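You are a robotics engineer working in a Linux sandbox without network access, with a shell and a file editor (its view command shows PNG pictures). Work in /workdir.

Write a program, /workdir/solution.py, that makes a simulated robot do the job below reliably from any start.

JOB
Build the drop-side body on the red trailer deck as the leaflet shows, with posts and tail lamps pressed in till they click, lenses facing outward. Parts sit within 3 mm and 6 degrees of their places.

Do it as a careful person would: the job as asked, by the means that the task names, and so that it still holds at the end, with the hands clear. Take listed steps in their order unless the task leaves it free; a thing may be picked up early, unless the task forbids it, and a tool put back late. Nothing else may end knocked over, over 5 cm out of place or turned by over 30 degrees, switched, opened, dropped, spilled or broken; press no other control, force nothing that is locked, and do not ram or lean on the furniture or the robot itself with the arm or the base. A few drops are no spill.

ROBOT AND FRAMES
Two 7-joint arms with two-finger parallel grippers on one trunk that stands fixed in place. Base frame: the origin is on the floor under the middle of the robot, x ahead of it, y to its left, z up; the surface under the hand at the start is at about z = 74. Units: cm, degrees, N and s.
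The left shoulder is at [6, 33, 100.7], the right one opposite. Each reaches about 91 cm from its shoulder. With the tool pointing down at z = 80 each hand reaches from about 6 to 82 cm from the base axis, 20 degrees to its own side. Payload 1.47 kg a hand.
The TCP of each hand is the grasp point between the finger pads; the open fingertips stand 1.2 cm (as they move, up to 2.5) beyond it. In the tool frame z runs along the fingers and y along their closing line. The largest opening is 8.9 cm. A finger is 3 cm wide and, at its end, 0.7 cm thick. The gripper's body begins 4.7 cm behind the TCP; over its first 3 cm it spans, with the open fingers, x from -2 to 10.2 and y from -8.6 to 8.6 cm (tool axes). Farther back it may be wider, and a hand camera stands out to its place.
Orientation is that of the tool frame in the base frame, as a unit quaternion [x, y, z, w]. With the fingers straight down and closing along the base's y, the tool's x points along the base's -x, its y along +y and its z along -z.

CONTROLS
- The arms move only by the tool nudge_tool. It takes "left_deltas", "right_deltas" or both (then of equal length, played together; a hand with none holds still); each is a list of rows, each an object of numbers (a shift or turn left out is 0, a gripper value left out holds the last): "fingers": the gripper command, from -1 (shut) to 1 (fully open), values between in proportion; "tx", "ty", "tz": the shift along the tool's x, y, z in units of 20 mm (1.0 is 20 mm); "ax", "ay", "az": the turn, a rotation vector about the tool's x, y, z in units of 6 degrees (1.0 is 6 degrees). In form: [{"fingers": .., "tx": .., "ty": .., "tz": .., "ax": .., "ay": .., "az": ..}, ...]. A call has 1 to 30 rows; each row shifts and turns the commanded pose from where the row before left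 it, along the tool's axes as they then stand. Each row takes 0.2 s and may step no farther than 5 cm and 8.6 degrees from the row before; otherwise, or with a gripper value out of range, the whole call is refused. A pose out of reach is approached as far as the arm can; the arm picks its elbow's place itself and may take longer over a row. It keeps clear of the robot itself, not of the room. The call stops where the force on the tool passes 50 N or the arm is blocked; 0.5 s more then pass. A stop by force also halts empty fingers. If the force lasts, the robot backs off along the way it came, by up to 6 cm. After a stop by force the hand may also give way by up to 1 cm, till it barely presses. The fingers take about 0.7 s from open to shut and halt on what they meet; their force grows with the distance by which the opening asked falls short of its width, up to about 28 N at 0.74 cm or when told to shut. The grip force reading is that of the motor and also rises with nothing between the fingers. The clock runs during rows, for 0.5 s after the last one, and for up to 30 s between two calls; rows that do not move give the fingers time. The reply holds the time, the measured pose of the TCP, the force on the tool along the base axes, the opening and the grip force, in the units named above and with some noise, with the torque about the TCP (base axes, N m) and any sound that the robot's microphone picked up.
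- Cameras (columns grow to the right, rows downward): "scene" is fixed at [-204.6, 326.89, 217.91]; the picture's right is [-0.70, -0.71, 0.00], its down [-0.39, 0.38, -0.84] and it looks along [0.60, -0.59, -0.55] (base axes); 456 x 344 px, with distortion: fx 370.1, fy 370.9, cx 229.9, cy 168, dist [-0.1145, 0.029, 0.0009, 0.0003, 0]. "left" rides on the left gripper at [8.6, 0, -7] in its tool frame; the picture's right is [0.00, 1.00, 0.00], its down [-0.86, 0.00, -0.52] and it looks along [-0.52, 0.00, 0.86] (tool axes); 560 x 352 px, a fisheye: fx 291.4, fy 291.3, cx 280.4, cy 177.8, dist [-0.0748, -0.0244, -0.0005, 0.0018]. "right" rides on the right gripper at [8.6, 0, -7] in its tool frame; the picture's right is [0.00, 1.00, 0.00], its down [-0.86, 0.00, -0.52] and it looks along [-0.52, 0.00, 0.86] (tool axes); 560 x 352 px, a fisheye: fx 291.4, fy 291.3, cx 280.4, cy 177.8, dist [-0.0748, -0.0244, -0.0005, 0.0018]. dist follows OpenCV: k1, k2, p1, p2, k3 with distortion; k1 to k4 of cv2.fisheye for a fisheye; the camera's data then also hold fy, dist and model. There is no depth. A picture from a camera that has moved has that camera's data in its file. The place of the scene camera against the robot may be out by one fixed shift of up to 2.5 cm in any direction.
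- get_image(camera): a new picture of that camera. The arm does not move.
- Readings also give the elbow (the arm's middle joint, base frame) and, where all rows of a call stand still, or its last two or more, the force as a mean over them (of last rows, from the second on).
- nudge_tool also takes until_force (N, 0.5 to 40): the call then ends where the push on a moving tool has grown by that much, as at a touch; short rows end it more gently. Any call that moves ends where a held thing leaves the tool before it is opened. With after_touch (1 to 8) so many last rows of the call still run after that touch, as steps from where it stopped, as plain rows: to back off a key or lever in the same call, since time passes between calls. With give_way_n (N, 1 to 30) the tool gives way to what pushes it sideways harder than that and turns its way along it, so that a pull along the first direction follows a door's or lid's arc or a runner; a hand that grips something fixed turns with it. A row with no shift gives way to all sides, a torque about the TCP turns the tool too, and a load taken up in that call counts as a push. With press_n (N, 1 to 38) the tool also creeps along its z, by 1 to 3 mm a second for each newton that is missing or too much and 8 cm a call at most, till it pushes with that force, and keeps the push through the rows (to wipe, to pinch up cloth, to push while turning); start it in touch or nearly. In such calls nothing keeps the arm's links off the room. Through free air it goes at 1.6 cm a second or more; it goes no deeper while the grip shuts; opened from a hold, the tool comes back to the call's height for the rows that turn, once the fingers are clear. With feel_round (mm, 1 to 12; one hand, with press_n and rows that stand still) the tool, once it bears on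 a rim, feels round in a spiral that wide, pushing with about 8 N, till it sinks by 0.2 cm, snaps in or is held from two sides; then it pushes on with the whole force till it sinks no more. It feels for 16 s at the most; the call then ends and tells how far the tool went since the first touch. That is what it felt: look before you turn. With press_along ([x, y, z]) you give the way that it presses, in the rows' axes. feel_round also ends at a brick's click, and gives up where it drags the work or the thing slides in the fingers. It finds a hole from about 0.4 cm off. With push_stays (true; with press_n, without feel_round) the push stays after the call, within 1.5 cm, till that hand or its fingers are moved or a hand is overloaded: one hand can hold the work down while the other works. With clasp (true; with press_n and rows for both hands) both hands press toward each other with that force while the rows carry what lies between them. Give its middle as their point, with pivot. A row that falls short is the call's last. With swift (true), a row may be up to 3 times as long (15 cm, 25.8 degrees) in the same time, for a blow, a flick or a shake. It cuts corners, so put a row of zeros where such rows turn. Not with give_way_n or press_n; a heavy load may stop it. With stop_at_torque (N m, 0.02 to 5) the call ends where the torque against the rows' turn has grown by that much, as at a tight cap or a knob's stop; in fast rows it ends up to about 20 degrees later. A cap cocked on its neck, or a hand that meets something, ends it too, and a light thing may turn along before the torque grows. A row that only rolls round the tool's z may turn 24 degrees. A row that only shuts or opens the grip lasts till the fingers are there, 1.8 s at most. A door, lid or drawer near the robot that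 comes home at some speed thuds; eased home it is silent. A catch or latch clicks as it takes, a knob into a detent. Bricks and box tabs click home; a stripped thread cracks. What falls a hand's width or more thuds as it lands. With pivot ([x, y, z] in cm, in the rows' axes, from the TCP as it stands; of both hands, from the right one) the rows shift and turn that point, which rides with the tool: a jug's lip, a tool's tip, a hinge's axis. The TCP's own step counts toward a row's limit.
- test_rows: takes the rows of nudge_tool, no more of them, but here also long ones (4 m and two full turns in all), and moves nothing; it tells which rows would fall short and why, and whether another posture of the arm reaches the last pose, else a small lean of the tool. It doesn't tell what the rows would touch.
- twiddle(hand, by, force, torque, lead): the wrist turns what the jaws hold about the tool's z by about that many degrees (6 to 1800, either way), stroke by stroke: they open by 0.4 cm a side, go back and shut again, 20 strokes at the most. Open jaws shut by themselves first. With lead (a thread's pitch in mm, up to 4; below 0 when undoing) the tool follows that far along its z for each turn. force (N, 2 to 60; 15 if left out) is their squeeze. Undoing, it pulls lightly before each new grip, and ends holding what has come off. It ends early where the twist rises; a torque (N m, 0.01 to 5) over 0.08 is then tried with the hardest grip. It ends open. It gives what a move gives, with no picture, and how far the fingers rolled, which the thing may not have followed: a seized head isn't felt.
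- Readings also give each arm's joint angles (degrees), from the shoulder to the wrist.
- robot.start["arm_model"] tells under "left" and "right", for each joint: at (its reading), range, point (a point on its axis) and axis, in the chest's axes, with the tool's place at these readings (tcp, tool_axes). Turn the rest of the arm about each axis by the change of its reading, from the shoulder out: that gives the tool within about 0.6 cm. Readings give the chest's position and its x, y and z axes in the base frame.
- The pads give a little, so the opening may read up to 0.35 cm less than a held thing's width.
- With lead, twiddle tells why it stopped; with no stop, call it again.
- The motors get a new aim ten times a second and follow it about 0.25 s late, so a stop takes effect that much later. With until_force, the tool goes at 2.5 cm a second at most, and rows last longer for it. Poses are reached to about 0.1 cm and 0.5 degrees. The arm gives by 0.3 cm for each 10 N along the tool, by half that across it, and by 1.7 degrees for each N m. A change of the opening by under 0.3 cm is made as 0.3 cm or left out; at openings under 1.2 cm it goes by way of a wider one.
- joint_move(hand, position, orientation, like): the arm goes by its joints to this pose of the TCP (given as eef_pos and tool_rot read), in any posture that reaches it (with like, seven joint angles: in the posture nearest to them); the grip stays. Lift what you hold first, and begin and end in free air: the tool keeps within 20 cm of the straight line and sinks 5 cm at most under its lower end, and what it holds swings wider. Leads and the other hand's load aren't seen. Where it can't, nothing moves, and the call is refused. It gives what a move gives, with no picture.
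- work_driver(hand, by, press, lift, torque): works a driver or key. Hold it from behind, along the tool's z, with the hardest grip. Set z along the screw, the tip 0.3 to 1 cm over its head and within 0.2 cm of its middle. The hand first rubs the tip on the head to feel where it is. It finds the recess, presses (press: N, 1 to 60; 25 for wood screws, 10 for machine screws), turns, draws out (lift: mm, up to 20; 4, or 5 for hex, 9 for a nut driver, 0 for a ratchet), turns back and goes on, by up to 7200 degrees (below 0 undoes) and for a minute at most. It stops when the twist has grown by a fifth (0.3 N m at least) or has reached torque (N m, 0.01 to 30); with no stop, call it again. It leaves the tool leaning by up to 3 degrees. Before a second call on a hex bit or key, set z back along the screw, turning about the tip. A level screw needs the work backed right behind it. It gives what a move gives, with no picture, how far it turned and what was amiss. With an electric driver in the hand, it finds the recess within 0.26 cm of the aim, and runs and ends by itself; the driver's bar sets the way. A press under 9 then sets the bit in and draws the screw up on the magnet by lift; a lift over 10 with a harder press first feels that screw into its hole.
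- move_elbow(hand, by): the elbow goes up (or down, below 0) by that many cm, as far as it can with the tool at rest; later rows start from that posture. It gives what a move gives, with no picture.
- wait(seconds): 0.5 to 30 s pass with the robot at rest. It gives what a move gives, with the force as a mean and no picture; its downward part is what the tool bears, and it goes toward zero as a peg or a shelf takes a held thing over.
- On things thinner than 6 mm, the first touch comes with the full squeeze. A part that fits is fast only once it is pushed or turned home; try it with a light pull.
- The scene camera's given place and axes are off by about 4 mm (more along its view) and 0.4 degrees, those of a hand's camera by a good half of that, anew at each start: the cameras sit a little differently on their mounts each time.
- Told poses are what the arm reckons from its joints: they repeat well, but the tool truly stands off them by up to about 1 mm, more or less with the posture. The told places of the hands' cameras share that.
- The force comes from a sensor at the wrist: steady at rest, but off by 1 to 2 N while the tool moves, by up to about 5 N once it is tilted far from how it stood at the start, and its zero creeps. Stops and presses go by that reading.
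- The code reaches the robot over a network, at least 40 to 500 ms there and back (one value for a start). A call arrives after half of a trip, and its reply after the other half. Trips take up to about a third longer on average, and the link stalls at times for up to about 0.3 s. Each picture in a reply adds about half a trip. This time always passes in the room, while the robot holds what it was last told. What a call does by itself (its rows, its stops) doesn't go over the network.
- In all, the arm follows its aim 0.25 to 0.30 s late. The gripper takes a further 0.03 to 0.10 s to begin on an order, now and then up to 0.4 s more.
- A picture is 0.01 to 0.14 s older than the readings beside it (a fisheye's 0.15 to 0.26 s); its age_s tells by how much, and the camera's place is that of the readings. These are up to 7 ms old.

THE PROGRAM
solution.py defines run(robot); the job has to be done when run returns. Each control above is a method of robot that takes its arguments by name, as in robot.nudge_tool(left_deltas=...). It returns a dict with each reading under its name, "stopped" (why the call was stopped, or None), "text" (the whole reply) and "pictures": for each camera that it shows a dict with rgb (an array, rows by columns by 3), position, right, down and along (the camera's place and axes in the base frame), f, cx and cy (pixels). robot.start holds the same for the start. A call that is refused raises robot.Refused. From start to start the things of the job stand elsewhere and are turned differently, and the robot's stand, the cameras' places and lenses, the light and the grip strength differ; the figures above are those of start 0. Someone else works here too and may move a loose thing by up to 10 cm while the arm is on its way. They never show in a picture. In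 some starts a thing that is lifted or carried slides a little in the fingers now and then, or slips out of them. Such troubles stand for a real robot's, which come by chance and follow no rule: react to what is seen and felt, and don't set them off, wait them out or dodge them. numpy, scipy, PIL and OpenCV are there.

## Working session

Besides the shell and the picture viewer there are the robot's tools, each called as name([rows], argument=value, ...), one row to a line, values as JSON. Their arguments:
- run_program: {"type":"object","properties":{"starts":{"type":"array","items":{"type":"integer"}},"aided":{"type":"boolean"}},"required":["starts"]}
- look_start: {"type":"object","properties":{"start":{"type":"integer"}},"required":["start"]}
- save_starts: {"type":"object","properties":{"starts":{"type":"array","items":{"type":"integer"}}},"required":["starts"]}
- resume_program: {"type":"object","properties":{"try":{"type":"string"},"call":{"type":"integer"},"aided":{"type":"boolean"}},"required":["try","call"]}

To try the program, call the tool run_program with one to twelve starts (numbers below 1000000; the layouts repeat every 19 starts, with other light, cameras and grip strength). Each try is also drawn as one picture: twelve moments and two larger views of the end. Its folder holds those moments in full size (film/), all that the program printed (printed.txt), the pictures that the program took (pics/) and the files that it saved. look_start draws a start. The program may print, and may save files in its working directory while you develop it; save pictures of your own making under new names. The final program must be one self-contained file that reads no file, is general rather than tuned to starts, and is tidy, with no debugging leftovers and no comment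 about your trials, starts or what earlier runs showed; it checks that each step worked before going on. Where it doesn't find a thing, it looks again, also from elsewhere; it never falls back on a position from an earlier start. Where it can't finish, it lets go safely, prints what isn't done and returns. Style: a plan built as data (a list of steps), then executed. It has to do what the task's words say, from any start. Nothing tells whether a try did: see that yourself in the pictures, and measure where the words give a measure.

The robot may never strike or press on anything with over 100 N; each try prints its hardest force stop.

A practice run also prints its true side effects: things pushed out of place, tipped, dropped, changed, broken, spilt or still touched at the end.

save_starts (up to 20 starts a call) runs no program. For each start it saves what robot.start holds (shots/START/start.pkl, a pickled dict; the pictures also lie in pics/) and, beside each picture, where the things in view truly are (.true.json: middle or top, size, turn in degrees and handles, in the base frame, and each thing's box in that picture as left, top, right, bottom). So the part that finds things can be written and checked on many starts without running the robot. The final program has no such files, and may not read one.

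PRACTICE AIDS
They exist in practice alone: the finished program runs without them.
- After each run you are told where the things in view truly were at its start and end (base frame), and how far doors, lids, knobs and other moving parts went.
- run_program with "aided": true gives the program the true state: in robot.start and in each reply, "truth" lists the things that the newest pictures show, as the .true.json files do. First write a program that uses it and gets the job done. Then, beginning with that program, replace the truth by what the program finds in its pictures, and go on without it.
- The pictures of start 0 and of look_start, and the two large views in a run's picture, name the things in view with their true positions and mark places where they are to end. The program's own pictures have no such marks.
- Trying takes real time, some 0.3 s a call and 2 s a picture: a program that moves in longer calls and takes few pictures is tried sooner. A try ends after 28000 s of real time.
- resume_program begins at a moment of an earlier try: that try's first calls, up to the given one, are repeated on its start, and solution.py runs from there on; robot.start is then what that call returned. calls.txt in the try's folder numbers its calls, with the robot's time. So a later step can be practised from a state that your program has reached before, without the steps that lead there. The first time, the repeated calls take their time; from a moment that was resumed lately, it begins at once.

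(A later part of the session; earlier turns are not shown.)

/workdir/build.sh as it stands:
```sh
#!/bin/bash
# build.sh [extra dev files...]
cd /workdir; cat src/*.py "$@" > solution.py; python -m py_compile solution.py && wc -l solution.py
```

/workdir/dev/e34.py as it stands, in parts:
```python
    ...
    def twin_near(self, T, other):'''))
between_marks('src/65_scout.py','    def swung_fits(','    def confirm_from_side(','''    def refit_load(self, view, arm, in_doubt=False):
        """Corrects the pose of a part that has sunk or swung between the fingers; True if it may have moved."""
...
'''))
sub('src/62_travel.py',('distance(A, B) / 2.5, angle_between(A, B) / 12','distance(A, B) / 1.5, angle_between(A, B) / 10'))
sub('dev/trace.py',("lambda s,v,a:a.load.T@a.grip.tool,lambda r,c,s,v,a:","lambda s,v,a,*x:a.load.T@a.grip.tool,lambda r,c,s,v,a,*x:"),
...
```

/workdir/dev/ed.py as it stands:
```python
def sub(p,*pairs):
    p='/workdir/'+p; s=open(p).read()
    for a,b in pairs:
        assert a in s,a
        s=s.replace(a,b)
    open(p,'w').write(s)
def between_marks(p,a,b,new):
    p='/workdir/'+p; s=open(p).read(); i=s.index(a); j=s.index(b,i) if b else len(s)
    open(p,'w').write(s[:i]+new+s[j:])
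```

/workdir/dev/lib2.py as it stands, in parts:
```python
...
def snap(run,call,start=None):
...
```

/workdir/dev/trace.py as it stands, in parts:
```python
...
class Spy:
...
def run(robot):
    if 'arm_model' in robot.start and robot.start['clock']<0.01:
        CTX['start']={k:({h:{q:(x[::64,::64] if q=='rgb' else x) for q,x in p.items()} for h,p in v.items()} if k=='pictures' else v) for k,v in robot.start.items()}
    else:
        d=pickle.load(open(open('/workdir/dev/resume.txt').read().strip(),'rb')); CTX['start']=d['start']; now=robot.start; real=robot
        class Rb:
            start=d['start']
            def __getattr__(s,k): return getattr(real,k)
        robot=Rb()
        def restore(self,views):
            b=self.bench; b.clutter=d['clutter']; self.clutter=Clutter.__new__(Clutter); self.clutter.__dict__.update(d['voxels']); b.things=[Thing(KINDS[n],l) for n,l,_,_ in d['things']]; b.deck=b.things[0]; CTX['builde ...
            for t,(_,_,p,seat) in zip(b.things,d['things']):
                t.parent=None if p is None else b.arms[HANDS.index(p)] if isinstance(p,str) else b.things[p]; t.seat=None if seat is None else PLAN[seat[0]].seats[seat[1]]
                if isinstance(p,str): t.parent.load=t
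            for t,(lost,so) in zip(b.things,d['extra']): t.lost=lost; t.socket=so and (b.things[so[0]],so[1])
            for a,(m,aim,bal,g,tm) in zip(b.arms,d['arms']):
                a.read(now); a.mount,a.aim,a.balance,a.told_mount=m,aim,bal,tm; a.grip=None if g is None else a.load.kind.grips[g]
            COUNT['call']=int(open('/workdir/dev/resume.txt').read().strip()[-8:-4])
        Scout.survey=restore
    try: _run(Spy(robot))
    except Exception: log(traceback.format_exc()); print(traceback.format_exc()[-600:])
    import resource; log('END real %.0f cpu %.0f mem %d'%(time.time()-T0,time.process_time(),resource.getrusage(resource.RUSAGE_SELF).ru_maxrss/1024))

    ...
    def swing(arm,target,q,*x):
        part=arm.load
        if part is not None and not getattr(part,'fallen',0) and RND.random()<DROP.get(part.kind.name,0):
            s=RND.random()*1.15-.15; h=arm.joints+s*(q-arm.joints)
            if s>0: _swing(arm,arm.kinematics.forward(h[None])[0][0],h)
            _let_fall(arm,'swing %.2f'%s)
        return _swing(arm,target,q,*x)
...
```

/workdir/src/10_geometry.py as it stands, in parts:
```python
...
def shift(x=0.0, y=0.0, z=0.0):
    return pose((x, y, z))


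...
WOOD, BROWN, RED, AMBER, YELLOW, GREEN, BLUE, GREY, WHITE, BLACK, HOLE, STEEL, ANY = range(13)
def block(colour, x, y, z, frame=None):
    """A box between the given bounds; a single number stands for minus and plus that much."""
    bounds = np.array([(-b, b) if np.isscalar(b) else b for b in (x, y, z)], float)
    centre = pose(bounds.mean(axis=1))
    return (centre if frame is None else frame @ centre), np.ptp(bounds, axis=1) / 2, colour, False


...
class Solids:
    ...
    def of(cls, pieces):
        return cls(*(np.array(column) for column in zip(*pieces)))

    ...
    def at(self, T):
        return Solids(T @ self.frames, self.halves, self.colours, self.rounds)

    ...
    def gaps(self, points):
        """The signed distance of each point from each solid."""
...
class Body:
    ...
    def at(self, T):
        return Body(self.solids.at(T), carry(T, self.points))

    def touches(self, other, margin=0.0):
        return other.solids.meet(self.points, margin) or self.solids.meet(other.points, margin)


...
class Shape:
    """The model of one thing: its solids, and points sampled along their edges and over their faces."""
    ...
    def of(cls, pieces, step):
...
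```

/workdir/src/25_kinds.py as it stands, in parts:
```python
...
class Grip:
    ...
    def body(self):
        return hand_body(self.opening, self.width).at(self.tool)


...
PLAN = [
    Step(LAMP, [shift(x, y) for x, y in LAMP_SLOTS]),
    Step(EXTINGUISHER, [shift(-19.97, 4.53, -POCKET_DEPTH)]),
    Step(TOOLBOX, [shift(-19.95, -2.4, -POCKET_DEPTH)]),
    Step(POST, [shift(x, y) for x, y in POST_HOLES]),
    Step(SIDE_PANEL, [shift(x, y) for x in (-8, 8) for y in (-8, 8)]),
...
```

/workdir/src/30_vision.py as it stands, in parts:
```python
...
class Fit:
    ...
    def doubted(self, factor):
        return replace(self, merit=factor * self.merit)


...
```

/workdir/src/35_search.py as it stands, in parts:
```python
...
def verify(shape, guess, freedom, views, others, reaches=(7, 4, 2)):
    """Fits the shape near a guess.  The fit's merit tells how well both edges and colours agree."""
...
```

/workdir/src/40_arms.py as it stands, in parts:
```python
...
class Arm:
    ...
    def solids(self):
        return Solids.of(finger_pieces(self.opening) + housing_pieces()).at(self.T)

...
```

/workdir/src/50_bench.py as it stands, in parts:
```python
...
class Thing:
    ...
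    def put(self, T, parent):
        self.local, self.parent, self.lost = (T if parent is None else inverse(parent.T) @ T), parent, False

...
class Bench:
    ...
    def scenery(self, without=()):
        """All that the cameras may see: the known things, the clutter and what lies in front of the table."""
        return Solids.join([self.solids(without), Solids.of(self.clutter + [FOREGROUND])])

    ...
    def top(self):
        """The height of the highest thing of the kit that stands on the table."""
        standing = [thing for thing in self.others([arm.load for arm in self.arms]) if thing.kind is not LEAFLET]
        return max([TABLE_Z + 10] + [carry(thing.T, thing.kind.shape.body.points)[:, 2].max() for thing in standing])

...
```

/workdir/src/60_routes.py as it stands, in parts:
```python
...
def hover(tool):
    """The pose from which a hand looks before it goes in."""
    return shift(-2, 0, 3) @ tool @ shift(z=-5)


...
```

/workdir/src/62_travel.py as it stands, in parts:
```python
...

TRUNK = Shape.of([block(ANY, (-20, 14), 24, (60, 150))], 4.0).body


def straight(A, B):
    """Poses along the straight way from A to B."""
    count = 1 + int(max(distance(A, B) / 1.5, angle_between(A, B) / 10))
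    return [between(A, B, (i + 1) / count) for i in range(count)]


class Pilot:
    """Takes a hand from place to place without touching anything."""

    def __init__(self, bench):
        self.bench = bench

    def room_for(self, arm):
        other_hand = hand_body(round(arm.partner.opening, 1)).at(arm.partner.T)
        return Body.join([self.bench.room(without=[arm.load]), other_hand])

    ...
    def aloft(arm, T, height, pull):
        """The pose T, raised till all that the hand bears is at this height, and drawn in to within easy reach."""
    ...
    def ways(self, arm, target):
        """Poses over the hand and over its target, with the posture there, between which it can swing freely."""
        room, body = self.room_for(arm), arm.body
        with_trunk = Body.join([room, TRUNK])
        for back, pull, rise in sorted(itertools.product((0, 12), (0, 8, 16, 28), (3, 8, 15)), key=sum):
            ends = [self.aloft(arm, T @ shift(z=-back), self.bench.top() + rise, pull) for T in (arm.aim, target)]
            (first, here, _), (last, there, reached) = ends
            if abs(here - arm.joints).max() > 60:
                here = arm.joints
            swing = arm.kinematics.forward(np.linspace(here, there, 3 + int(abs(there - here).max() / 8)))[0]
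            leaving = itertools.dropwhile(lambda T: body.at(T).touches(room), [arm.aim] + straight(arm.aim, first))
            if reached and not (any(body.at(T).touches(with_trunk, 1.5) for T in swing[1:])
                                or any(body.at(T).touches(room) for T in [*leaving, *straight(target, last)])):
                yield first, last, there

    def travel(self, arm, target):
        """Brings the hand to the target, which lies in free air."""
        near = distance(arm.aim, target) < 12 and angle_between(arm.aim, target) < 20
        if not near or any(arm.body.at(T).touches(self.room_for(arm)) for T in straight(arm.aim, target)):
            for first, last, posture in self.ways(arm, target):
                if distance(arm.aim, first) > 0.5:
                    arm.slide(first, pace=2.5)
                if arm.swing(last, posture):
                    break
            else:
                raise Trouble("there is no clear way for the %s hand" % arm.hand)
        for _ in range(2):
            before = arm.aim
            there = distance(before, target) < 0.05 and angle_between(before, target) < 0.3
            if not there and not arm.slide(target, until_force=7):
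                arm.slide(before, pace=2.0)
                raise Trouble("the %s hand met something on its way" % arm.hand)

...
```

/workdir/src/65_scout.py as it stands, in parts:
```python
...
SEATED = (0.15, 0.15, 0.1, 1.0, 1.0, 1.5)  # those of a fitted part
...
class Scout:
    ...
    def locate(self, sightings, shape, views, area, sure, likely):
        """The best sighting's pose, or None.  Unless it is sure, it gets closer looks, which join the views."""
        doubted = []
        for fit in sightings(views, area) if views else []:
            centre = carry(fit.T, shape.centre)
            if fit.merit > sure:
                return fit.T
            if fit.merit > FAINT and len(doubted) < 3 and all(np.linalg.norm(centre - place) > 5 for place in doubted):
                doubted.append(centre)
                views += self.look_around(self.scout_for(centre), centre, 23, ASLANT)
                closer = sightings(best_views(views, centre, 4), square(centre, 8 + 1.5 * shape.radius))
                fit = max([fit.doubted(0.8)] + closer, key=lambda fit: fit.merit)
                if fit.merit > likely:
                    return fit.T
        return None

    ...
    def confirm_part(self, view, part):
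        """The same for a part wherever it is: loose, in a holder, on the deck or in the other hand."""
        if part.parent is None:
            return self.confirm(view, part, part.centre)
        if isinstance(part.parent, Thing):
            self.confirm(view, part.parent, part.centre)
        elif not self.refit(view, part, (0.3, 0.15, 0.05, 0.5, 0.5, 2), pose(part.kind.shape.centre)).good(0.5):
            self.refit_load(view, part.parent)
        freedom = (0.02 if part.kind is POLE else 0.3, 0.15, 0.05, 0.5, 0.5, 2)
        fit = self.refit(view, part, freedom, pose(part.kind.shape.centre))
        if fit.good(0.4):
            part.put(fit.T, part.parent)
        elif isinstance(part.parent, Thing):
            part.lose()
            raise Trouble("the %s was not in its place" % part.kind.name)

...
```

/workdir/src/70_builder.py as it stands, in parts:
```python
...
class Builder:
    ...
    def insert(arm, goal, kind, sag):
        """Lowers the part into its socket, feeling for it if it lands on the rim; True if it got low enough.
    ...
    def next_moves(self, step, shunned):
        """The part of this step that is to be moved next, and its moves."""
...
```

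View /workdir/v/a.png

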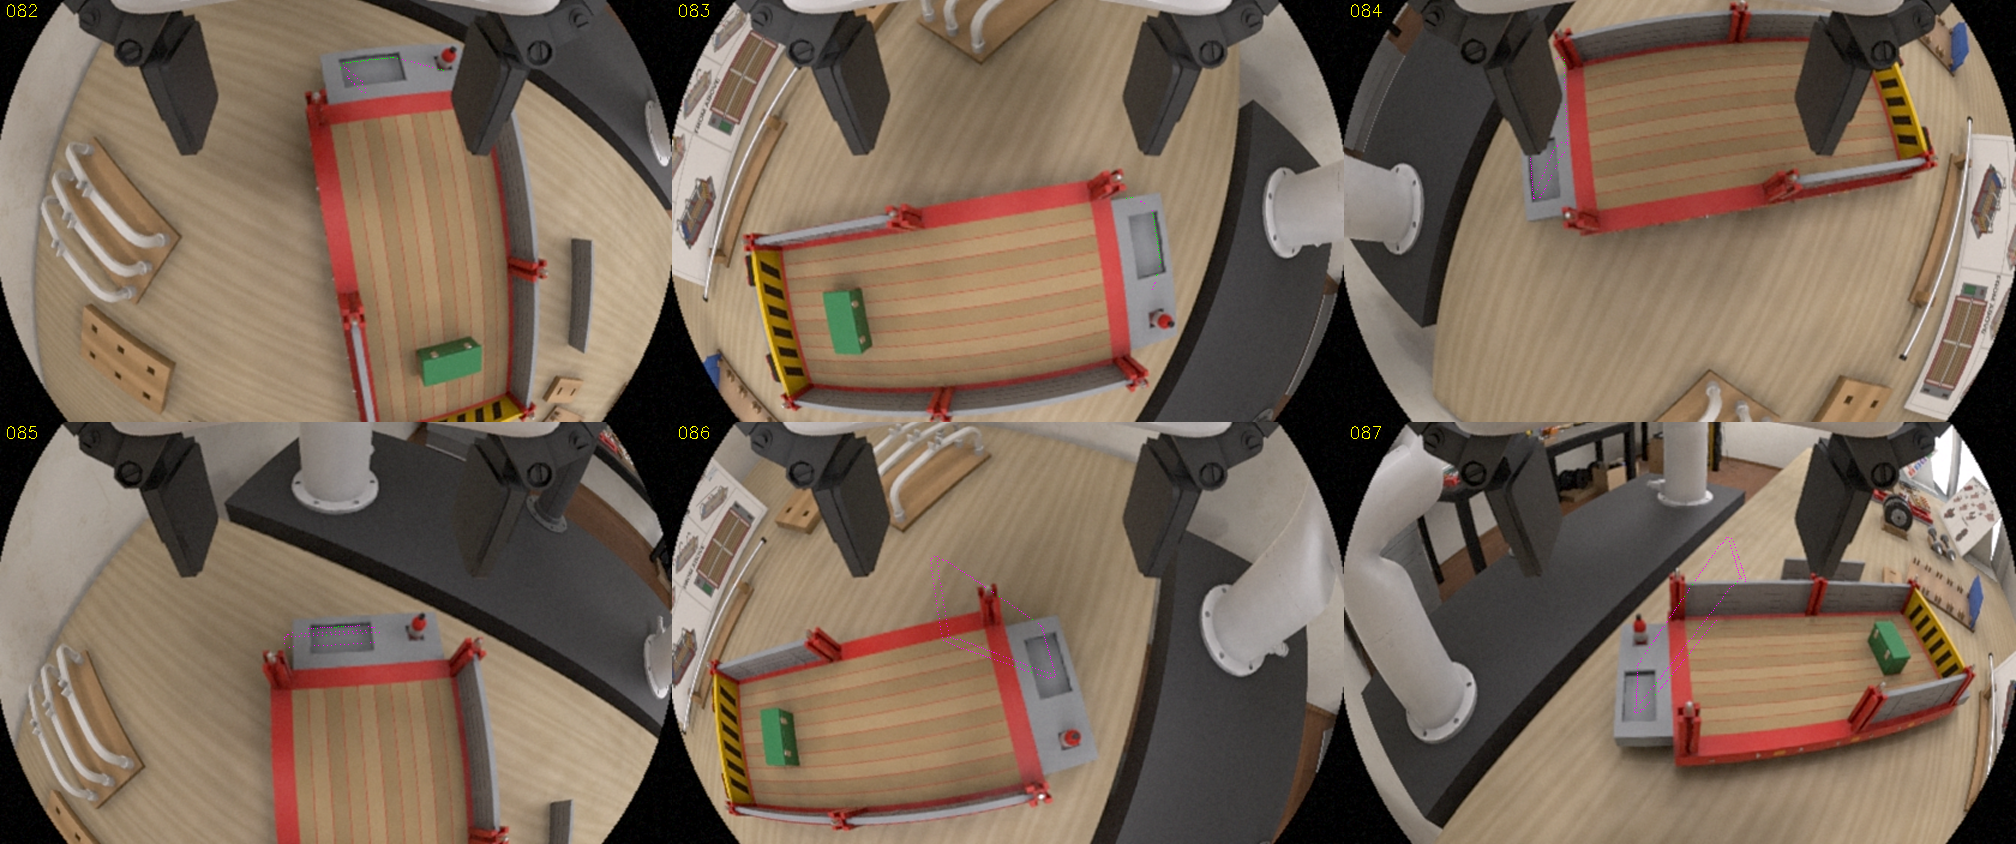

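```bash
cd /workdir && python - <<'E'
import sys; sys.path.insert(0,'/workdir/dev')
from ed import *
sub('src/65_scout.py',('''                fit = max([fit.doubted(0.8)] + closer, key=lambda fit: fit.merit)
''','''                again = verify(shape, fit.T, SEATED, views, self.bench.scenery(), (5, 3, 2))
                fit = max([again.doubted(0.8)] + closer, key=lambda fit: fit.merit)
'''),
('''            part.put(fit.T, part.parent)
        elif isinstance(part.parent, Thing):''','''            part.put(fit.T, part.parent)
        elif isinstance(part.parent, Thing):'''))
E
./build.sh dev/trace.py; grep -n "resume at" runs/035_start12/log.txt | sed -n 17,24p; sed -n 612,632p runs/035_start12/log.txt | cut -c1-120; grep -n -E "^(40[0-3]|39[89]) " runs/035_start12/calls.txt | cut -c1-150; grep -c REFUSED runs/035_start12/log.txt; ls runs/035_start12/s_*; cp dev/knock.off dev/knock.txt
```

```text
2769 solution.py
505:== resume at 334
554:== resume at 357
583:== resume at 375
594:== resume at 381
604:== resume at 386
691:== resume at 424
709:== resume at 438
721:== resume at 445
   #391 t815 l fing0.0 [73.11 27.94 79.96] e [-0.01 0.01 -0.01] 0.2 F [ 0. -1.  0.] w0.57  
   #392 t817 l slide u9 [73.13 27.89 82.98] e [0.01 -0.04 0.01] 0.2 F [-0. -1. -0.] w0.57  
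SEAT tailgate left lean 0 at [58.61 1.42 78.65] real 919
   #393 t819 l slide [73.08 27.93 93.14] e [-0.04 0.00 0.04] 0.2 F [-0. -1.  0.] w0.57  
   #394 t821 l swing [58.61 1.40 93.15] e [-0.00 -0.03 0.05] 0.2 F [ 0. -1. -0.] w0.57  
   #395 t822 l slide u7 [58.64 1.40 90.85] e [0.03 -0.03 0.01] 0.2 F [ 0. -1.  0.] w0.57  
   #396 look l 074
  fit deck [0.00 -0.01 -0.04 0.01 -0.04 0.11] 0.69 815
  fit load [-0.01 0.00 0.02 -0.00 0.03 0.03] 0.00 0
   #397 t824 l slide [58.65 1.41 90.28] e [0.03 0.00 -0.04] 0.2 F [-0. -1.  0.] w0.57  
   #398 t829 l slide u5 [58.61 1.47 83.76] e [-0.01 0.06 0.54] 0.2 F [-0. -1.  1.] w0.57 stopped in row 24 (left): UF 
  inserted True [-0.01 0.06 -0.06]
   #399 t830 l fing2.2 [58.61 1.47 83.76] e [-0.01 0.06 -0.00] 0.1 F [-0. -1.  0.] w2.21  
   #400 t832 l slide [56.62 1.37 91.76] e [-0.01 -0.04 -0.00] 0.2 F [-0. -1.  1.] w2.21  
   #401 look l 075
  fit deck [-0.06 -0.05 0.01 -0.00 0.01 -0.07] 0.81 918
  fit tailgate [-0.00 -0.01 -0.01 -1.00 0.03 -0.08] 0.75 48
  misfit 0.01 1.0
KNOCK side panel
TAKE side panel left lean 0 at [42.44 -18.14 78.63] real 935
   #402 t835 l swing [40.44 -18.13 91.81] e [-0.01 0.02 -0.02] 0.1 F [-0. -1.  0.] w2.21  
398:398 829.1 s nudge_tool
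399:399 830.1 s nudge_tool
400:400 832.1 s nudge_tool
401:401 832.1 s get_image
402:402 834.9 s joint_move
403:403 834.9 s get_image
1
runs/035_start12/s_0031.pkl
runs/035_start12/s_0061.pkl
runs/035_start12/s_0103.pkl
runs/035_start12/s_0120.pkl
runs/035_start12/s_0149.pkl
runs/035_start12/s_0185.pkl
runs/035_start12/s_0203.pkl
runs/035_start12/s_0219.pkl
runs/035_start12/s_0235.pkl
runs/035_start12/s_0252.pkl
runs/035_start12/s_0268.pkl
runs/035_start12/s_0273.pkl
runs/035_start12/s_0281.pkl
runs/035_start12/s_0305.pkl
runs/035_start12/s_0323.pkl
runs/035_start12/s_0326.pkl
runs/035_start12/s_0334.pkl
runs/035_start12/s_0357.pkl
runs/035_start12/s_0375.pkl
runs/035_start12/s_0381.pkl
runs/035_start12/s_0386.pkl
runs/035_start12/s_0424.pkl
runs/035_start12/s_0438.pkl
runs/035_start12/s_0445.pkl
runs/035_start12/s_0504.pkl
```

run_program(starts=[12,17], aided=true)

```text
start 12: the program ran to its end; ended at 1616 s after 765 calls; force stops 0; side effects: none; picture: runs/036_start12/film.png
truly, at the start (base frame, cm): trailer deck middle [44.7, -7.3, 76.3], turned 32.0 degrees; side panel middle [63.9, 29.8, 77.1], turned -97.0 degrees; side panel middle [67.2, 29.4, 77.1], turned -97.0 degrees; side panel middle [70.4, 29.0, 77.1], turned -97.0 degrees; side panel middle [73.7, 28.6, 77.1], turned -97.0 degrees; striped tailgate middle [77.0, 28.2, 77.1], turned -97.0 degrees; headboard middle [80.3, 27.8, 78.2], turned -97.0 degrees; roof bow middle [49.8, -41.0, 79.0], turned -108.0 degrees; roof bow middle [53.6, -42.2, 79.0], turned -108.0 degrees; roof bow middle [57.4, -43.4, 79.0], turned -108.0 degrees; ridge pole middle [74.8, -6.9, 77.4], turned -97.0 degrees; model toolbox middle [54.1, 44.5, 75.5], turned -169.0 degrees; model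 fire extinguisher middle [88.3, 27.4, 76.1], turned -99.0 degrees; body post middle [68.6, -30.9, 78.5], turned -92.0 degrees; body post middle [73.4, -31.0, 78.5], turned -92.0 degrees; body post middle [68.5, -35.7, 78.5], turned -92.0 degrees
truly, at the end (base frame, cm): trailer deck middle [44.6, -7.2, 76.3], turned 32.0 degrees; side panel middle [42.5, -17.9, 80.9], turned 32.0 degrees; side panel middle [34.0, -4.5, 80.9], turned 32.0 degrees; side panel middle [56.1, -9.6, 80.9], turned 32.0 degrees; side panel middle [47.6, 4.0, 80.9], turned 32.0 degrees; striped tailgate middle [58.6, 1.6, 80.9], turned 122.0 degrees; headboard middle [31.5, -15.5, 82.0], turned 122.0 degrees; roof bow middle [45.0, -7.0, 87.8], turned -58.0 degrees; roof bow middle [58.6, 1.6, 87.8], turned -58.0 degrees; roof bow middle [31.5, -15.4, 87.8], turned -58.0 degrees; ridge pole middle [45.0, -6.9, 91.2], turned -148.0 degrees; model toolbox middle [29.4, -19.7, 79.3], turned -148.0 degrees; model fire extinguisher middle [25.8, -13.8, 79.9], turned -128.0 degrees; body post middle [62.9, -5.2, 81.1], turned -58.0 degrees; body post middle [35.8, -22.3, 81.1], turned -58.0 degrees; body post middle [40.8, -0.2, 81.1], turned -58.0 degrees
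The toolbox has come loose.
The side panel has come loose.
The fire extinguisher has come loose.

start 17: the program ran to its end; ended at 1222 s after 545 calls; force stops 0; side effects: none; picture: runs/036_start17/film.png
truly, at the start (base frame, cm): trailer deck middle [45.5, -23.6, 76.3], turned 177.0 degrees; side panel middle [63.3, 19.4, 77.1], turned -83.0 degrees; side panel middle [66.6, 19.8, 77.1], turned -83.0 degrees; side panel middle [69.9, 20.2, 77.1], turned -83.0 degrees; side panel middle [73.2, 20.6, 77.1], turned -83.0 degrees; striped tailgate middle [76.4, 21.0, 77.1], turned -83.0 degrees; headboard middle [79.7, 21.4, 78.2], turned -83.0 degrees; roof bow middle [52.7, -49.9, 79.0], turned -74.0 degrees; roof bow middle [56.5, -48.8, 79.0], turned -74.0 degrees; roof bow middle [60.3, -47.7, 79.0], turned -74.0 degrees; ridge pole middle [71.7, -16.8, 77.4], turned -94.0 degrees; model toolbox middle [38.3, -9.6, 75.5], turned 89.0 degrees; model fire extinguisher middle [40.1, 8.8, 76.1], turned -86.0 degrees; body post middle [71.7, -41.6, 78.5], turned -75.0 degrees; body post middle [76.3, -40.3, 78.5], turned -75.0 degrees; body post middle [72.9, -46.2, 78.5], turned -75.0 degrees
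truly, at the end (base frame, cm): trailer deck middle [45.5, -23.6, 76.3], turned 177.0 degrees; side panel middle [37.4, -15.2, 80.9], turned -3.0 degrees; side panel middle [53.5, -16.1, 80.9], turned -3.0 degrees; side panel middle [52.6, -32.0, 80.9], turned -3.0 degrees; side panel middle [36.5, -31.1, 80.9], turned -3.0 degrees; striped tailgate middle [29.1, -22.7, 80.9], turned -93.0 degrees; headboard middle [61.0, -24.6, 82.0], turned -93.0 degrees; roof bow middle [61.0, -24.4, 87.8], turned 87.0 degrees; roof bow middle [45.0, -23.7, 87.8], turned 87.0 degrees; roof bow middle [60.3, -47.7, 79.0], turned -74.0 degrees; ridge pole middle [71.7, -16.8, 77.4], turned -94.0 degrees; model toolbox middle [65.1, -22.3, 79.3], turned -3.0 degrees; model fire extinguisher middle [64.7, -29.2, 79.9], turned 121.0 degrees; body post middle [61.4, -16.5, 81.1], turned 87.0 degrees; body post middle [44.6, -31.6, 81.1], turned -94.0 degrees; body post middle [60.5, -32.5, 81.1], turned 87.0 degrees
Trying again: the fingers missed the tail lamp
Trying again: the tail lamp was not where it had been
The toolbox has come loose.
The side panel has come loose.
Trying again: the right hand met something on its way
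Trying again: the right hand met something on its way
Trying again: the right hand met something on its way
Trying again: the right hand met something on its way
Trying again: the right hand met something on its way
Trying again: the right hand met something on its way
Trying again: the right hand met something on its way
Stopped: no hand can bring a fire extinguisher to its place.
Not done: 1 x fire extinguisher.
Not done: 1 x roof bow.
Not done: 1 x ridge pole.
```

```bash
cd /workdir && rm -f dev/knock.txt && grep -n -A14 "KNOCK fire" runs/036_start17/log.txt | cut -c1-200; grep -n -A8 "^TAKE fire" runs/036_start17/log.txt | tail -42 | cut -c1-170; grep -n "class Body" -A32 src/10_geometry.py
```

```text
831:KNOCK fire extinguisher
832-TAKE fire extinguisher right lean 30 at [64.63 -29.14 77.61] real 1353
833-   #510 t1097 r fing3.0 [59.05 -24.43 100.15] e [0.03 0.02 -0.04] 0.2 F [ 1. -0.  0.] w2.93  
834-   #511 t1100 r swing [62.83 -29.70 97.71] e [-0.02 0.04 0.02] 0.2 F [1. 0. 0.] w2.93  
835-   #512 t1104 r slide u7 [64.31 -30.34 91.47] e [-0.39 0.16 2.12] 0.4 F [1. 0. 1.] w2.93 stopped in row 3 (right): UF 
836-   #513 t1105 r slide [62.86 -29.79 97.73] e [0.01 -0.05 0.04] 0.1 F [ 1. -0.  0.] w2.93  
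837-  TROUBLE the right hand met something on its way
838-== resume at 513
839-TAKE roof bow right lean 0 at [56.56 -48.74 75.01] real 1365
840-   #514 t1106 r fing2.6 [62.86 -29.78 97.71] e [0.01 -0.04 0.02] 0.2 F [1. 0. 0.] w2.62  
841-   #515 t1109 r swing [54.52 -48.79 97.27] e [-0.04 -0.05 0.02] 0.3 F [ 1. -0. -0.] w2.62  
842-   #516 t1112 r slide u7 [54.58 -48.74 91.32] e [0.02 0.00 -0.01] 0.4 F [ 1. -0. -0.] w2.62  
843-   #517 look r 108
844-  fit bow rack [-0.08 0.08 -0.01 0.00 -0.00 0.02] 0.83 290
845-  fit roof bow [0.02 -0.00 0.02 -0.03 -0.09 -0.02] 0.90 104
834-   #511 t1100 r swing [62.83 -29.70 97.71] e [-0.02 0.04 0.02] 0.2 F [1. 0. 0.] w2.93  
835-   #512 t1104 r slide u7 [64.31 -30.34 91.47] e [-0.39 0.16 2.12] 0.4 F [1. 0. 1.] w2.93 stopped in row 3 (right): UF 
836-   #513 t1105 r slide [62.86 -29.79 97.73] e [0.01 -0.05 0.04] 0.1 F [ 1. -0.  0.] w2.93  
837-  TROUBLE the right hand met something on its way
838-== resume at 513
839-TAKE roof bow right lean 0 at [56.56 -48.74 75.01] real 1365
840-   #514 t1106 r fing2.6 [62.86 -29.78 97.71] e [0.01 -0.04 0.02] 0.2 F [1. 0. 0.] w2.62  
--
867:TAKE fire extinguisher right lean 30 at [64.60 -29.17 77.63] real 1437
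868-   #531 t1145 r fing3.0 [42.98 -23.83 100.17] e [0.01 -0.04 0.01] 0.2 F [ 1. -0.  0.] w2.93  
869-   #532 t1148 r swing [62.88 -29.80 97.78] e [0.06 -0.04 0.04] 0.2 F [1. 0. 1.] w2.93  
870-   #533 t1152 r slide u7 [64.28 -30.32 91.48] e [-0.39 0.20 2.11] 0.2 F [ 1. -1.  1.] w2.96 stopped in row 3 (right): UF 
871-   #534 t1153 r slide [62.87 -29.78 97.72] e [0.05 -0.02 -0.02] 0.2 F [ 1.  1. -0.] w2.93  
872-  TROUBLE the right hand met something on its way
873-== resume at 534
874:TAKE fire extinguisher right lean 30 at [64.60 -29.17 77.63] real 1450
875-   #535 t1158 r slide u7 [64.32 -30.34 91.48] e [-0.35 0.18 2.11] 0.2 F [ 1. -0.  1.] w2.93 stopped in row 3 (right): UF 
876-   #536 t1160 r slide [62.84 -29.70 97.76] e [0.02 0.06 0.02] 0.3 F [2. 0. 0.] w2.93  
877-  TROUBLE the right hand met something on its way
878-== resume at 536
879:TAKE fire extinguisher right lean 30 at [64.60 -29.17 77.63] real 1460
880-   #537 t1165 r slide u7 [64.32 -30.32 91.46] e [-0.35 0.20 2.09] 0.2 F [2. 0. 1.] w2.93 stopped in row 3 (right): UF 
881-   #538 t1166 r slide [62.84 -29.72 97.68] e [0.02 0.04 -0.06] 0.0 F [ 1.  0. -0.] w2.93  
882-  TROUBLE the right hand met something on its way
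883-== resume at 538
884:TAKE fire extinguisher right lean 30 at [64.60 -29.17 77.63] real 1471
885-   #539 t1172 r slide u7 [64.29 -30.32 91.47] e [-0.38 0.20 2.10] 0.2 F [1. 0. 1.] w2.93 stopped in row 3 (right): UF 
886-   #540 t1174 r slide [62.85 -29.75 97.76] e [0.03 0.01 0.02] 0.0 F [1. 1. 0.] w2.93  
887-  TROUBLE the right hand met something on its way
888-== resume at 540
889:TAKE fire extinguisher right lean 30 at [64.60 -29.17 77.63] real 1483
890-   #541 t1180 r slide u7 [64.27 -30.33 91.48] e [-0.40 0.19 2.11] 0.1 F [1. 0. 1.] w2.93 stopped in row 3 (right): UF 
891-   #542 t1182 r slide [62.86 -29.68 97.69] e [0.04 0.08 -0.05] 0.0 F [ 1.  0. -0.] w2.93  
892-  TROUBLE the right hand met something on its way
893-== resume at 542
894:TAKE fire extinguisher right lean 30 at [64.60 -29.17 77.63] real 1495
895-   #543 t1188 r slide u7 [64.29 -30.26 91.48] e [-0.38 0.26 2.11] 0.1 F [1. 0. 1.] w2.93 stopped in row 3 (right): UF 
896-   #544 t1189 r slide [62.85 -29.74 97.74] e [0.03 0.02 -0.00] 0.0 F [ 1.  0. -0.] w2.93  
897-  TROUBLE the right hand met something on its way
898-== resume at 544
899-   #545 t1222 r swing [27.01 -39.97 108.03] e [0.01 0.03 0.03] 0.2 F [ 1.  0. -0.] w2.93  
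900-END real 1638 cpu 270 mem 405
205:class Body:
206-    """Solids with points on their edges, to test for clearance."""
207-    solids: Solids
208-    points: np.ndarray
209-
210-    @classmethod
211-    def join(cls, bodies):
212-        return cls(Solids.join([body.solids for body in bodies]), np.vstack([body.points for body in bodies]))
213-
214-    def at(self, T):
215-        return Body(self.solids.at(T), carry(T, self.points))
216-
217-    def touches(self, other, margin=0.0):
218-        return other.solids.meet(self.points, margin) or self.solids.meet(other.points, margin)
219-
220-
221-def spaced(half, step):
222-    """The middles of equal pieces, about a step long, of the span from -half to half."""
223-    count = max(1, int(round(2 * half / step)))
224-    return (np.arange(count) + 0.5) * 2 * half / count - half
225-
226-
227-def sample_box(half, step):
228-    """Rows of point, direction and 0 for the edges; rows of point, normal and area for the faces."""
229-    edges, faces = [], []
230-    for a, b, c in ((0, 1, 2), (1, 2, 0), (2, 0, 1)):
231-        for along, sb, sc in itertools.product(spaced(half[a], step), (-1, 1), (-1, 1)):
232-            row = np.zeros(7)
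233-            row[[a, b, c, 3 + a]] = along, sb * half[b], sc * half[c], 1
234-            edges.append(row)
235-        us, vs = spaced(half[b], 2.5 * step), spaced(half[c], 2.5 * step)
236-        area = 4 * half[b] * half[c] / (len(us) * len(vs))
237-        for side, u, v in itertools.product((-1, 1), us, vs):
```

```bash
cd /workdir && python - <<'E'
import sys; sys.path.insert(0,'/workdir/dev')
from ed import *
sub('src/62_travel.py',('''TRUNK = Shape.of([block(ANY, (-20, 14), 24, (60, 150))], 4.0).body
''','''TRUNK = Shape.of([block(ANY, (-20, 14), 24, (60, 150))], 4.0).body
LEEWAY = 0.5  # how far a travelling hand keeps off things if it can
'''),
('''class Pilot:
''','''def stays_clear(body, room, poses, margin):
    """Whether a body that goes through these poses keeps this margin once it has gained it."""
    return not any(itertools.dropwhile(bool, (body.at(T).touches(room, margin) for T in poses)))


class Pilot:
'''),
('''        for back, pull, rise in sorted(itertools.product((0, 12), (0, 8, 16, 28), (3, 8, 15)), key=sum):
''','''        detours = sorted(itertools.product((0, 12), (0, 8, 16, 28), (3, 8, 15)), key=sum)
        for margins, (back, pull, rise) in itertools.product(((LEEWAY, 0), (0,)), detours):
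'''),
('''            leaving = itertools.dropwhile(lambda T: body.at(T).touches(room), [arm.aim] + straight(arm.aim, first))
            if reached and not (any(body.at(T).touches(with_trunk, 1.5) for T in swing[1:])
                                or any(body.at(T).touches(room) for T in [*leaving, *straight(target, last)])):
                yield first, last, there
''','''            legs = [arm.aim] + straight(arm.aim, first), [target] + straight(target, last)
            if (reached and not any(body.at(T).touches(with_trunk, 1.5) for T in swing[1:])
                    and all(stays_clear(body, room, leg, margin) for leg in legs for margin in margins)):
                yield first, last, there
'''),
("any(arm.body.at(T).touches(self.room_for(arm)) for T in straight(arm.aim, target))","any(arm.body.at(T).touches(self.room_for(arm), LEEWAY) for T in straight(arm.aim, target))"))
E
./build.sh dev/trace.py; sed -n 25,75p src/62_travel.py; cd dev; cat > y73.py <<'E'
from lib2 import *
B=snap('036_start17',534); b=B.bench
part,moves=B.next_moves(PLAN[1],[]); m=moves[0]; arm=m.arm; arm.opening=m.grip.opening; h=hover(part.T@m.grip.tool)
t=time.time(); w=next(B.pilot.ways(arm,h)); print(time.time()-t,w[0][:3,3],w[1][:3,3],h[:3,3])
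room=B.pilot.room_for(arm)
for T in [h]+straight(h,w[1]): print(T[:3,3],'%.2f'%min(room.solids.gaps(arm.body.at(T).points).min(),arm.body.at(T).solids.gaps(room.points).min()))
E
python y73.py
```

```text
2776 solution.py

    def room_for(self, arm):
        other_hand = hand_body(round(arm.partner.opening, 1)).at(arm.partner.T)
        return Body.join([self.bench.room(without=[arm.load]), other_hand])

    @staticmethod
    def aloft(arm, T, height, pull):
        """The pose T, raised till all that the hand bears is at this height, and drawn in to within easy reach."""
        T = moved(T, UP * max(0.0, height - arm.body.at(T).points[:, 2].min()))
        inward = np.array([44 - T[0, 3], 22 * arm.side - T[1, 3], 0])
        poses = [moved(T, unit(inward) * min(by, np.linalg.norm(inward))) for by in pull + np.arange(0, 40, 2)]
        joints, strain = arm.kinematics.solve(poses)
        best = int(np.argmin(np.maximum(strain, 15)))
        return poses[best], joints[best], np.isfinite(strain[best])

    def ways(self, arm, target):
        """Poses over the hand and over its target, with the posture there, between which it can swing freely."""
        room, body = self.room_for(arm), arm.body
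        with_trunk = Body.join([room, TRUNK])
        detours = sorted(itertools.product((0, 12), (0, 8, 16, 28), (3, 8, 15)), key=sum)
        for margins, (back, pull, rise) in itertools.product(((LEEWAY, 0), (0,)), detours):
            ends = [self.aloft(arm, T @ shift(z=-back), self.bench.top() + rise, pull) for T in (arm.aim, target)]
            (first, here, _), (last, there, reached) = ends
            if abs(here - arm.joints).max() > 60:
                here = arm.joints
            swing = arm.kinematics.forward(np.linspace(here, there, 3 + int(abs(there - here).max() / 8)))[0]
            legs = [arm.aim] + straight(arm.aim, first), [target] + straight(target, last)
            if (reached and not any(body.at(T).touches(with_trunk, 1.5) for T in swing[1:])
                    and all(stays_clear(body, room, leg, margin) for leg in legs for margin in margins)):
                yield first, last, there

    def travel(self, arm, target):
        """Brings the hand to the target, which lies in free air."""
        near = distance(arm.aim, target) < 12 and angle_between(arm.aim, target) < 20
        if not near or any(arm.body.at(T).touches(self.room_for(arm), LEEWAY) for T in straight(arm.aim, target)):
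            for first, last, posture in self.ways(arm, target):
                if distance(arm.aim, first) > 0.5:
                    arm.slide(first, pace=2.5)
                if arm.swing(last, posture):
                    break
            else:
                raise Trouble("there is no clear way for the %s hand" % arm.hand)
        for _ in range(2):
            before = arm.aim
            there = distance(before, target) < 0.05 and angle_between(before, target) < 0.3
            if not there and not arm.slide(target, until_force=7):
                arm.slide(before, pace=2.0)
                raise Trouble("the %s hand met something on its way" % arm.hand)

    def park(self, arm):
        if distance(arm.T, arm.berth) > 1:
0.7522246837615967 [ 62.82 -29.76  97.74] [ 62.82 -29.76  97.74] [ 64.67 -30.52  89.37]
[ 64.67 -30.52  89.37] 0.56
[ 64.36 -30.39  90.76] 0.00
[ 64.05 -30.27  92.16] 0.51
[ 63.74 -30.14  93.55] 1.55
[ 63.43 -30.01  94.95] 2.60
[ 63.13 -29.89  96.34] 3.55
[ 62.82 -29.76  97.74] 4.59
```

```bash
cd /workdir && python - <<'E'
import sys; sys.path.insert(0,'/workdir/dev')
from ed import *
sub('src/62_travel.py',("itertools.product(((LEEWAY, 0), (0,)), detours)","itertools.product(((LEEWAY, LEEWAY / 2, 0), (0,)), detours)"))
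E
./build.sh dev/trace.py; cd dev; python y73.py; cd ..; awk 'length>120' src/*.py; ls dev/*.txt 2>/dev/null
```

```text
2776 solution.py
0.9349496364593506 [ 62.82 -29.76  97.74] [ 62.82 -29.76  97.74] [ 64.67 -30.52  89.37]
[ 64.67 -30.52  89.37] 0.56
[ 64.36 -30.39  90.76] 0.00
[ 64.05 -30.27  92.16] 0.51
[ 63.74 -30.14  93.55] 1.55
[ 63.43 -30.01  94.95] 2.60
[ 63.13 -29.89  96.34] 3.55
[ 62.82 -29.76  97.74] 4.59
dev/resume.txt
```

```bash
cd /workdir && grep -n "def gaps" -A32 src/10_geometry.py; cd dev; cat >> y73.py <<'E'
for T in [h]+straight(h,w[1]): print([arm.body.at(T).touches(room,m) for m in (.5,.25,0)])
for back,pull,rise in sorted(itertools.product((0, 12), (0, 8, 16, 28), (3, 8, 15)), key=sum):
    last,_,ok=B.pilot.aloft(arm,h@shift(z=-back),b.top()+rise,pull)
    print(back,pull,rise,last[:3,3],ok,'%.2f'%min(min(room.solids.gaps(arm.body.at(T).points).min(),arm.body.at(T).solids.gaps(room.points).min()) for T in straight(h,last)))
E
python y73.py | tail -32
```

```text
142:    def gaps(self, points):
143-        """The signed distance of each point from each solid."""
144-        local = np.abs((points[None] - self.frames[:, None, :3, 3]) @ self.frames[:, :3, :3])
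145-        if self.rounds.any():
146-            local[self.rounds, :, 0] = np.hypot(local[self.rounds, :, 0], local[self.rounds, :, 1])
147-            local[self.rounds, :, 1] = -1e3
148-        over = local - self.halves[:, None]
149-        outside = np.maximum(over, 0)
150-        return np.sqrt(np.einsum("ijk,ijk->ij", outside, outside)) + np.minimum(over.max(axis=2), 0)
151-
152-    def bounds(self, margin=0.0):
153-        extents = np.einsum("nij,nj->ni", np.abs(self.frames[:, :3, :3]), self.halves) + margin
154-        return self.frames[:, :3, 3] - extents, self.frames[:, :3, 3] + extents
155-
156-    def fill(self, origin, cell, counts):
157-        """Which points of a grid lie well inside the solids."""
158-        filled = np.zeros(counts, bool)
159-        firsts, ends = (np.clip(np.ceil((bound - origin) / cell), 0, counts).astype(int) for bound in self.bounds())
160-        for i in np.nonzero((ends > firsts).all(axis=1))[0]:
161-            cells = np.mgrid[tuple(map(slice, firsts[i], ends[i]))].reshape(3, -1)
162-            filled[tuple(cells)] |= self.subset([i]).gaps(origin + cells.T * cell)[0] < -0.2
163-        return filled
164-
165-    def meet(self, points, margin):
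166-        """Whether any of the points comes nearer than the margin to any of the solids."""
167-        lows, highs = self.bounds(margin)
168-        near = ((highs > points.min(axis=0)) & (lows < points.max(axis=0))).all(axis=1)
169-        if not near.any():
170-            return False
171-        points = points[((points > lows[near].min(axis=0)) & (points < highs[near].max(axis=0))).all(axis=1)]
172-        return bool(len(points)) and bool((self.subset(near).gaps(points) < margin).any())
173-
174-    def cast(self, origin, rays):
[ 62.82 -29.76  97.74] 4.59
[False, False, False]
[True, True, False]
[False, False, False]
[False, False, False]
[False, False, False]
[False, False, False]
[False, False, False]
0 0 3 [ 62.82 -29.76  97.74] True 0.00
0 0 8 [ 60.97 -29.   102.74] True -0.06
0 8 3 [ 57.27 -27.47  97.74] True -0.45
0 0 15 [ 57.27 -27.47 109.74] True -0.10
12 0 3 [ 60.63 -29.65  99.74] True -0.13
0 8 8 [ 57.27 -27.47 102.74] True -0.23
0 16 3 [ 49.88 -24.42  97.74] True -0.43
12 0 8 [ 60.63 -29.65 102.74] True -0.05
0 8 15 [ 57.27 -27.47 109.74] True -0.10
12 8 3 [ 60.63 -29.65  99.74] True -0.13
0 16 8 [ 49.88 -24.42 102.74] True -0.45
12 0 15 [ 56.99 -27.97 109.74] True -0.09
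12 8 8 [ 60.63 -29.65 102.74] True -0.05
0 16 15 [ 49.88 -24.42 109.74] True -0.41
0 28 3 [ 44.   -22.    97.74] True -0.41
12 16 3 [ 55.18 -27.14  99.74] True -0.37
12 8 15 [ 56.99 -27.97 109.74] True -0.09
0 28 8 [ 44.   -22.   102.74] True -0.43
12 16 8 [ 55.18 -27.14 102.74] True -0.42
0 28 15 [ 44.   -22.   109.74] True -0.42
12 16 15 [ 55.18 -27.14 109.74] True -0.16
12 28 3 [ 44.27 -22.13  99.74] True -0.44
12 28 8 [ 44.27 -22.13 102.74] True -0.43
12 28 15 [ 44.27 -22.13 109.74] True -0.43
```

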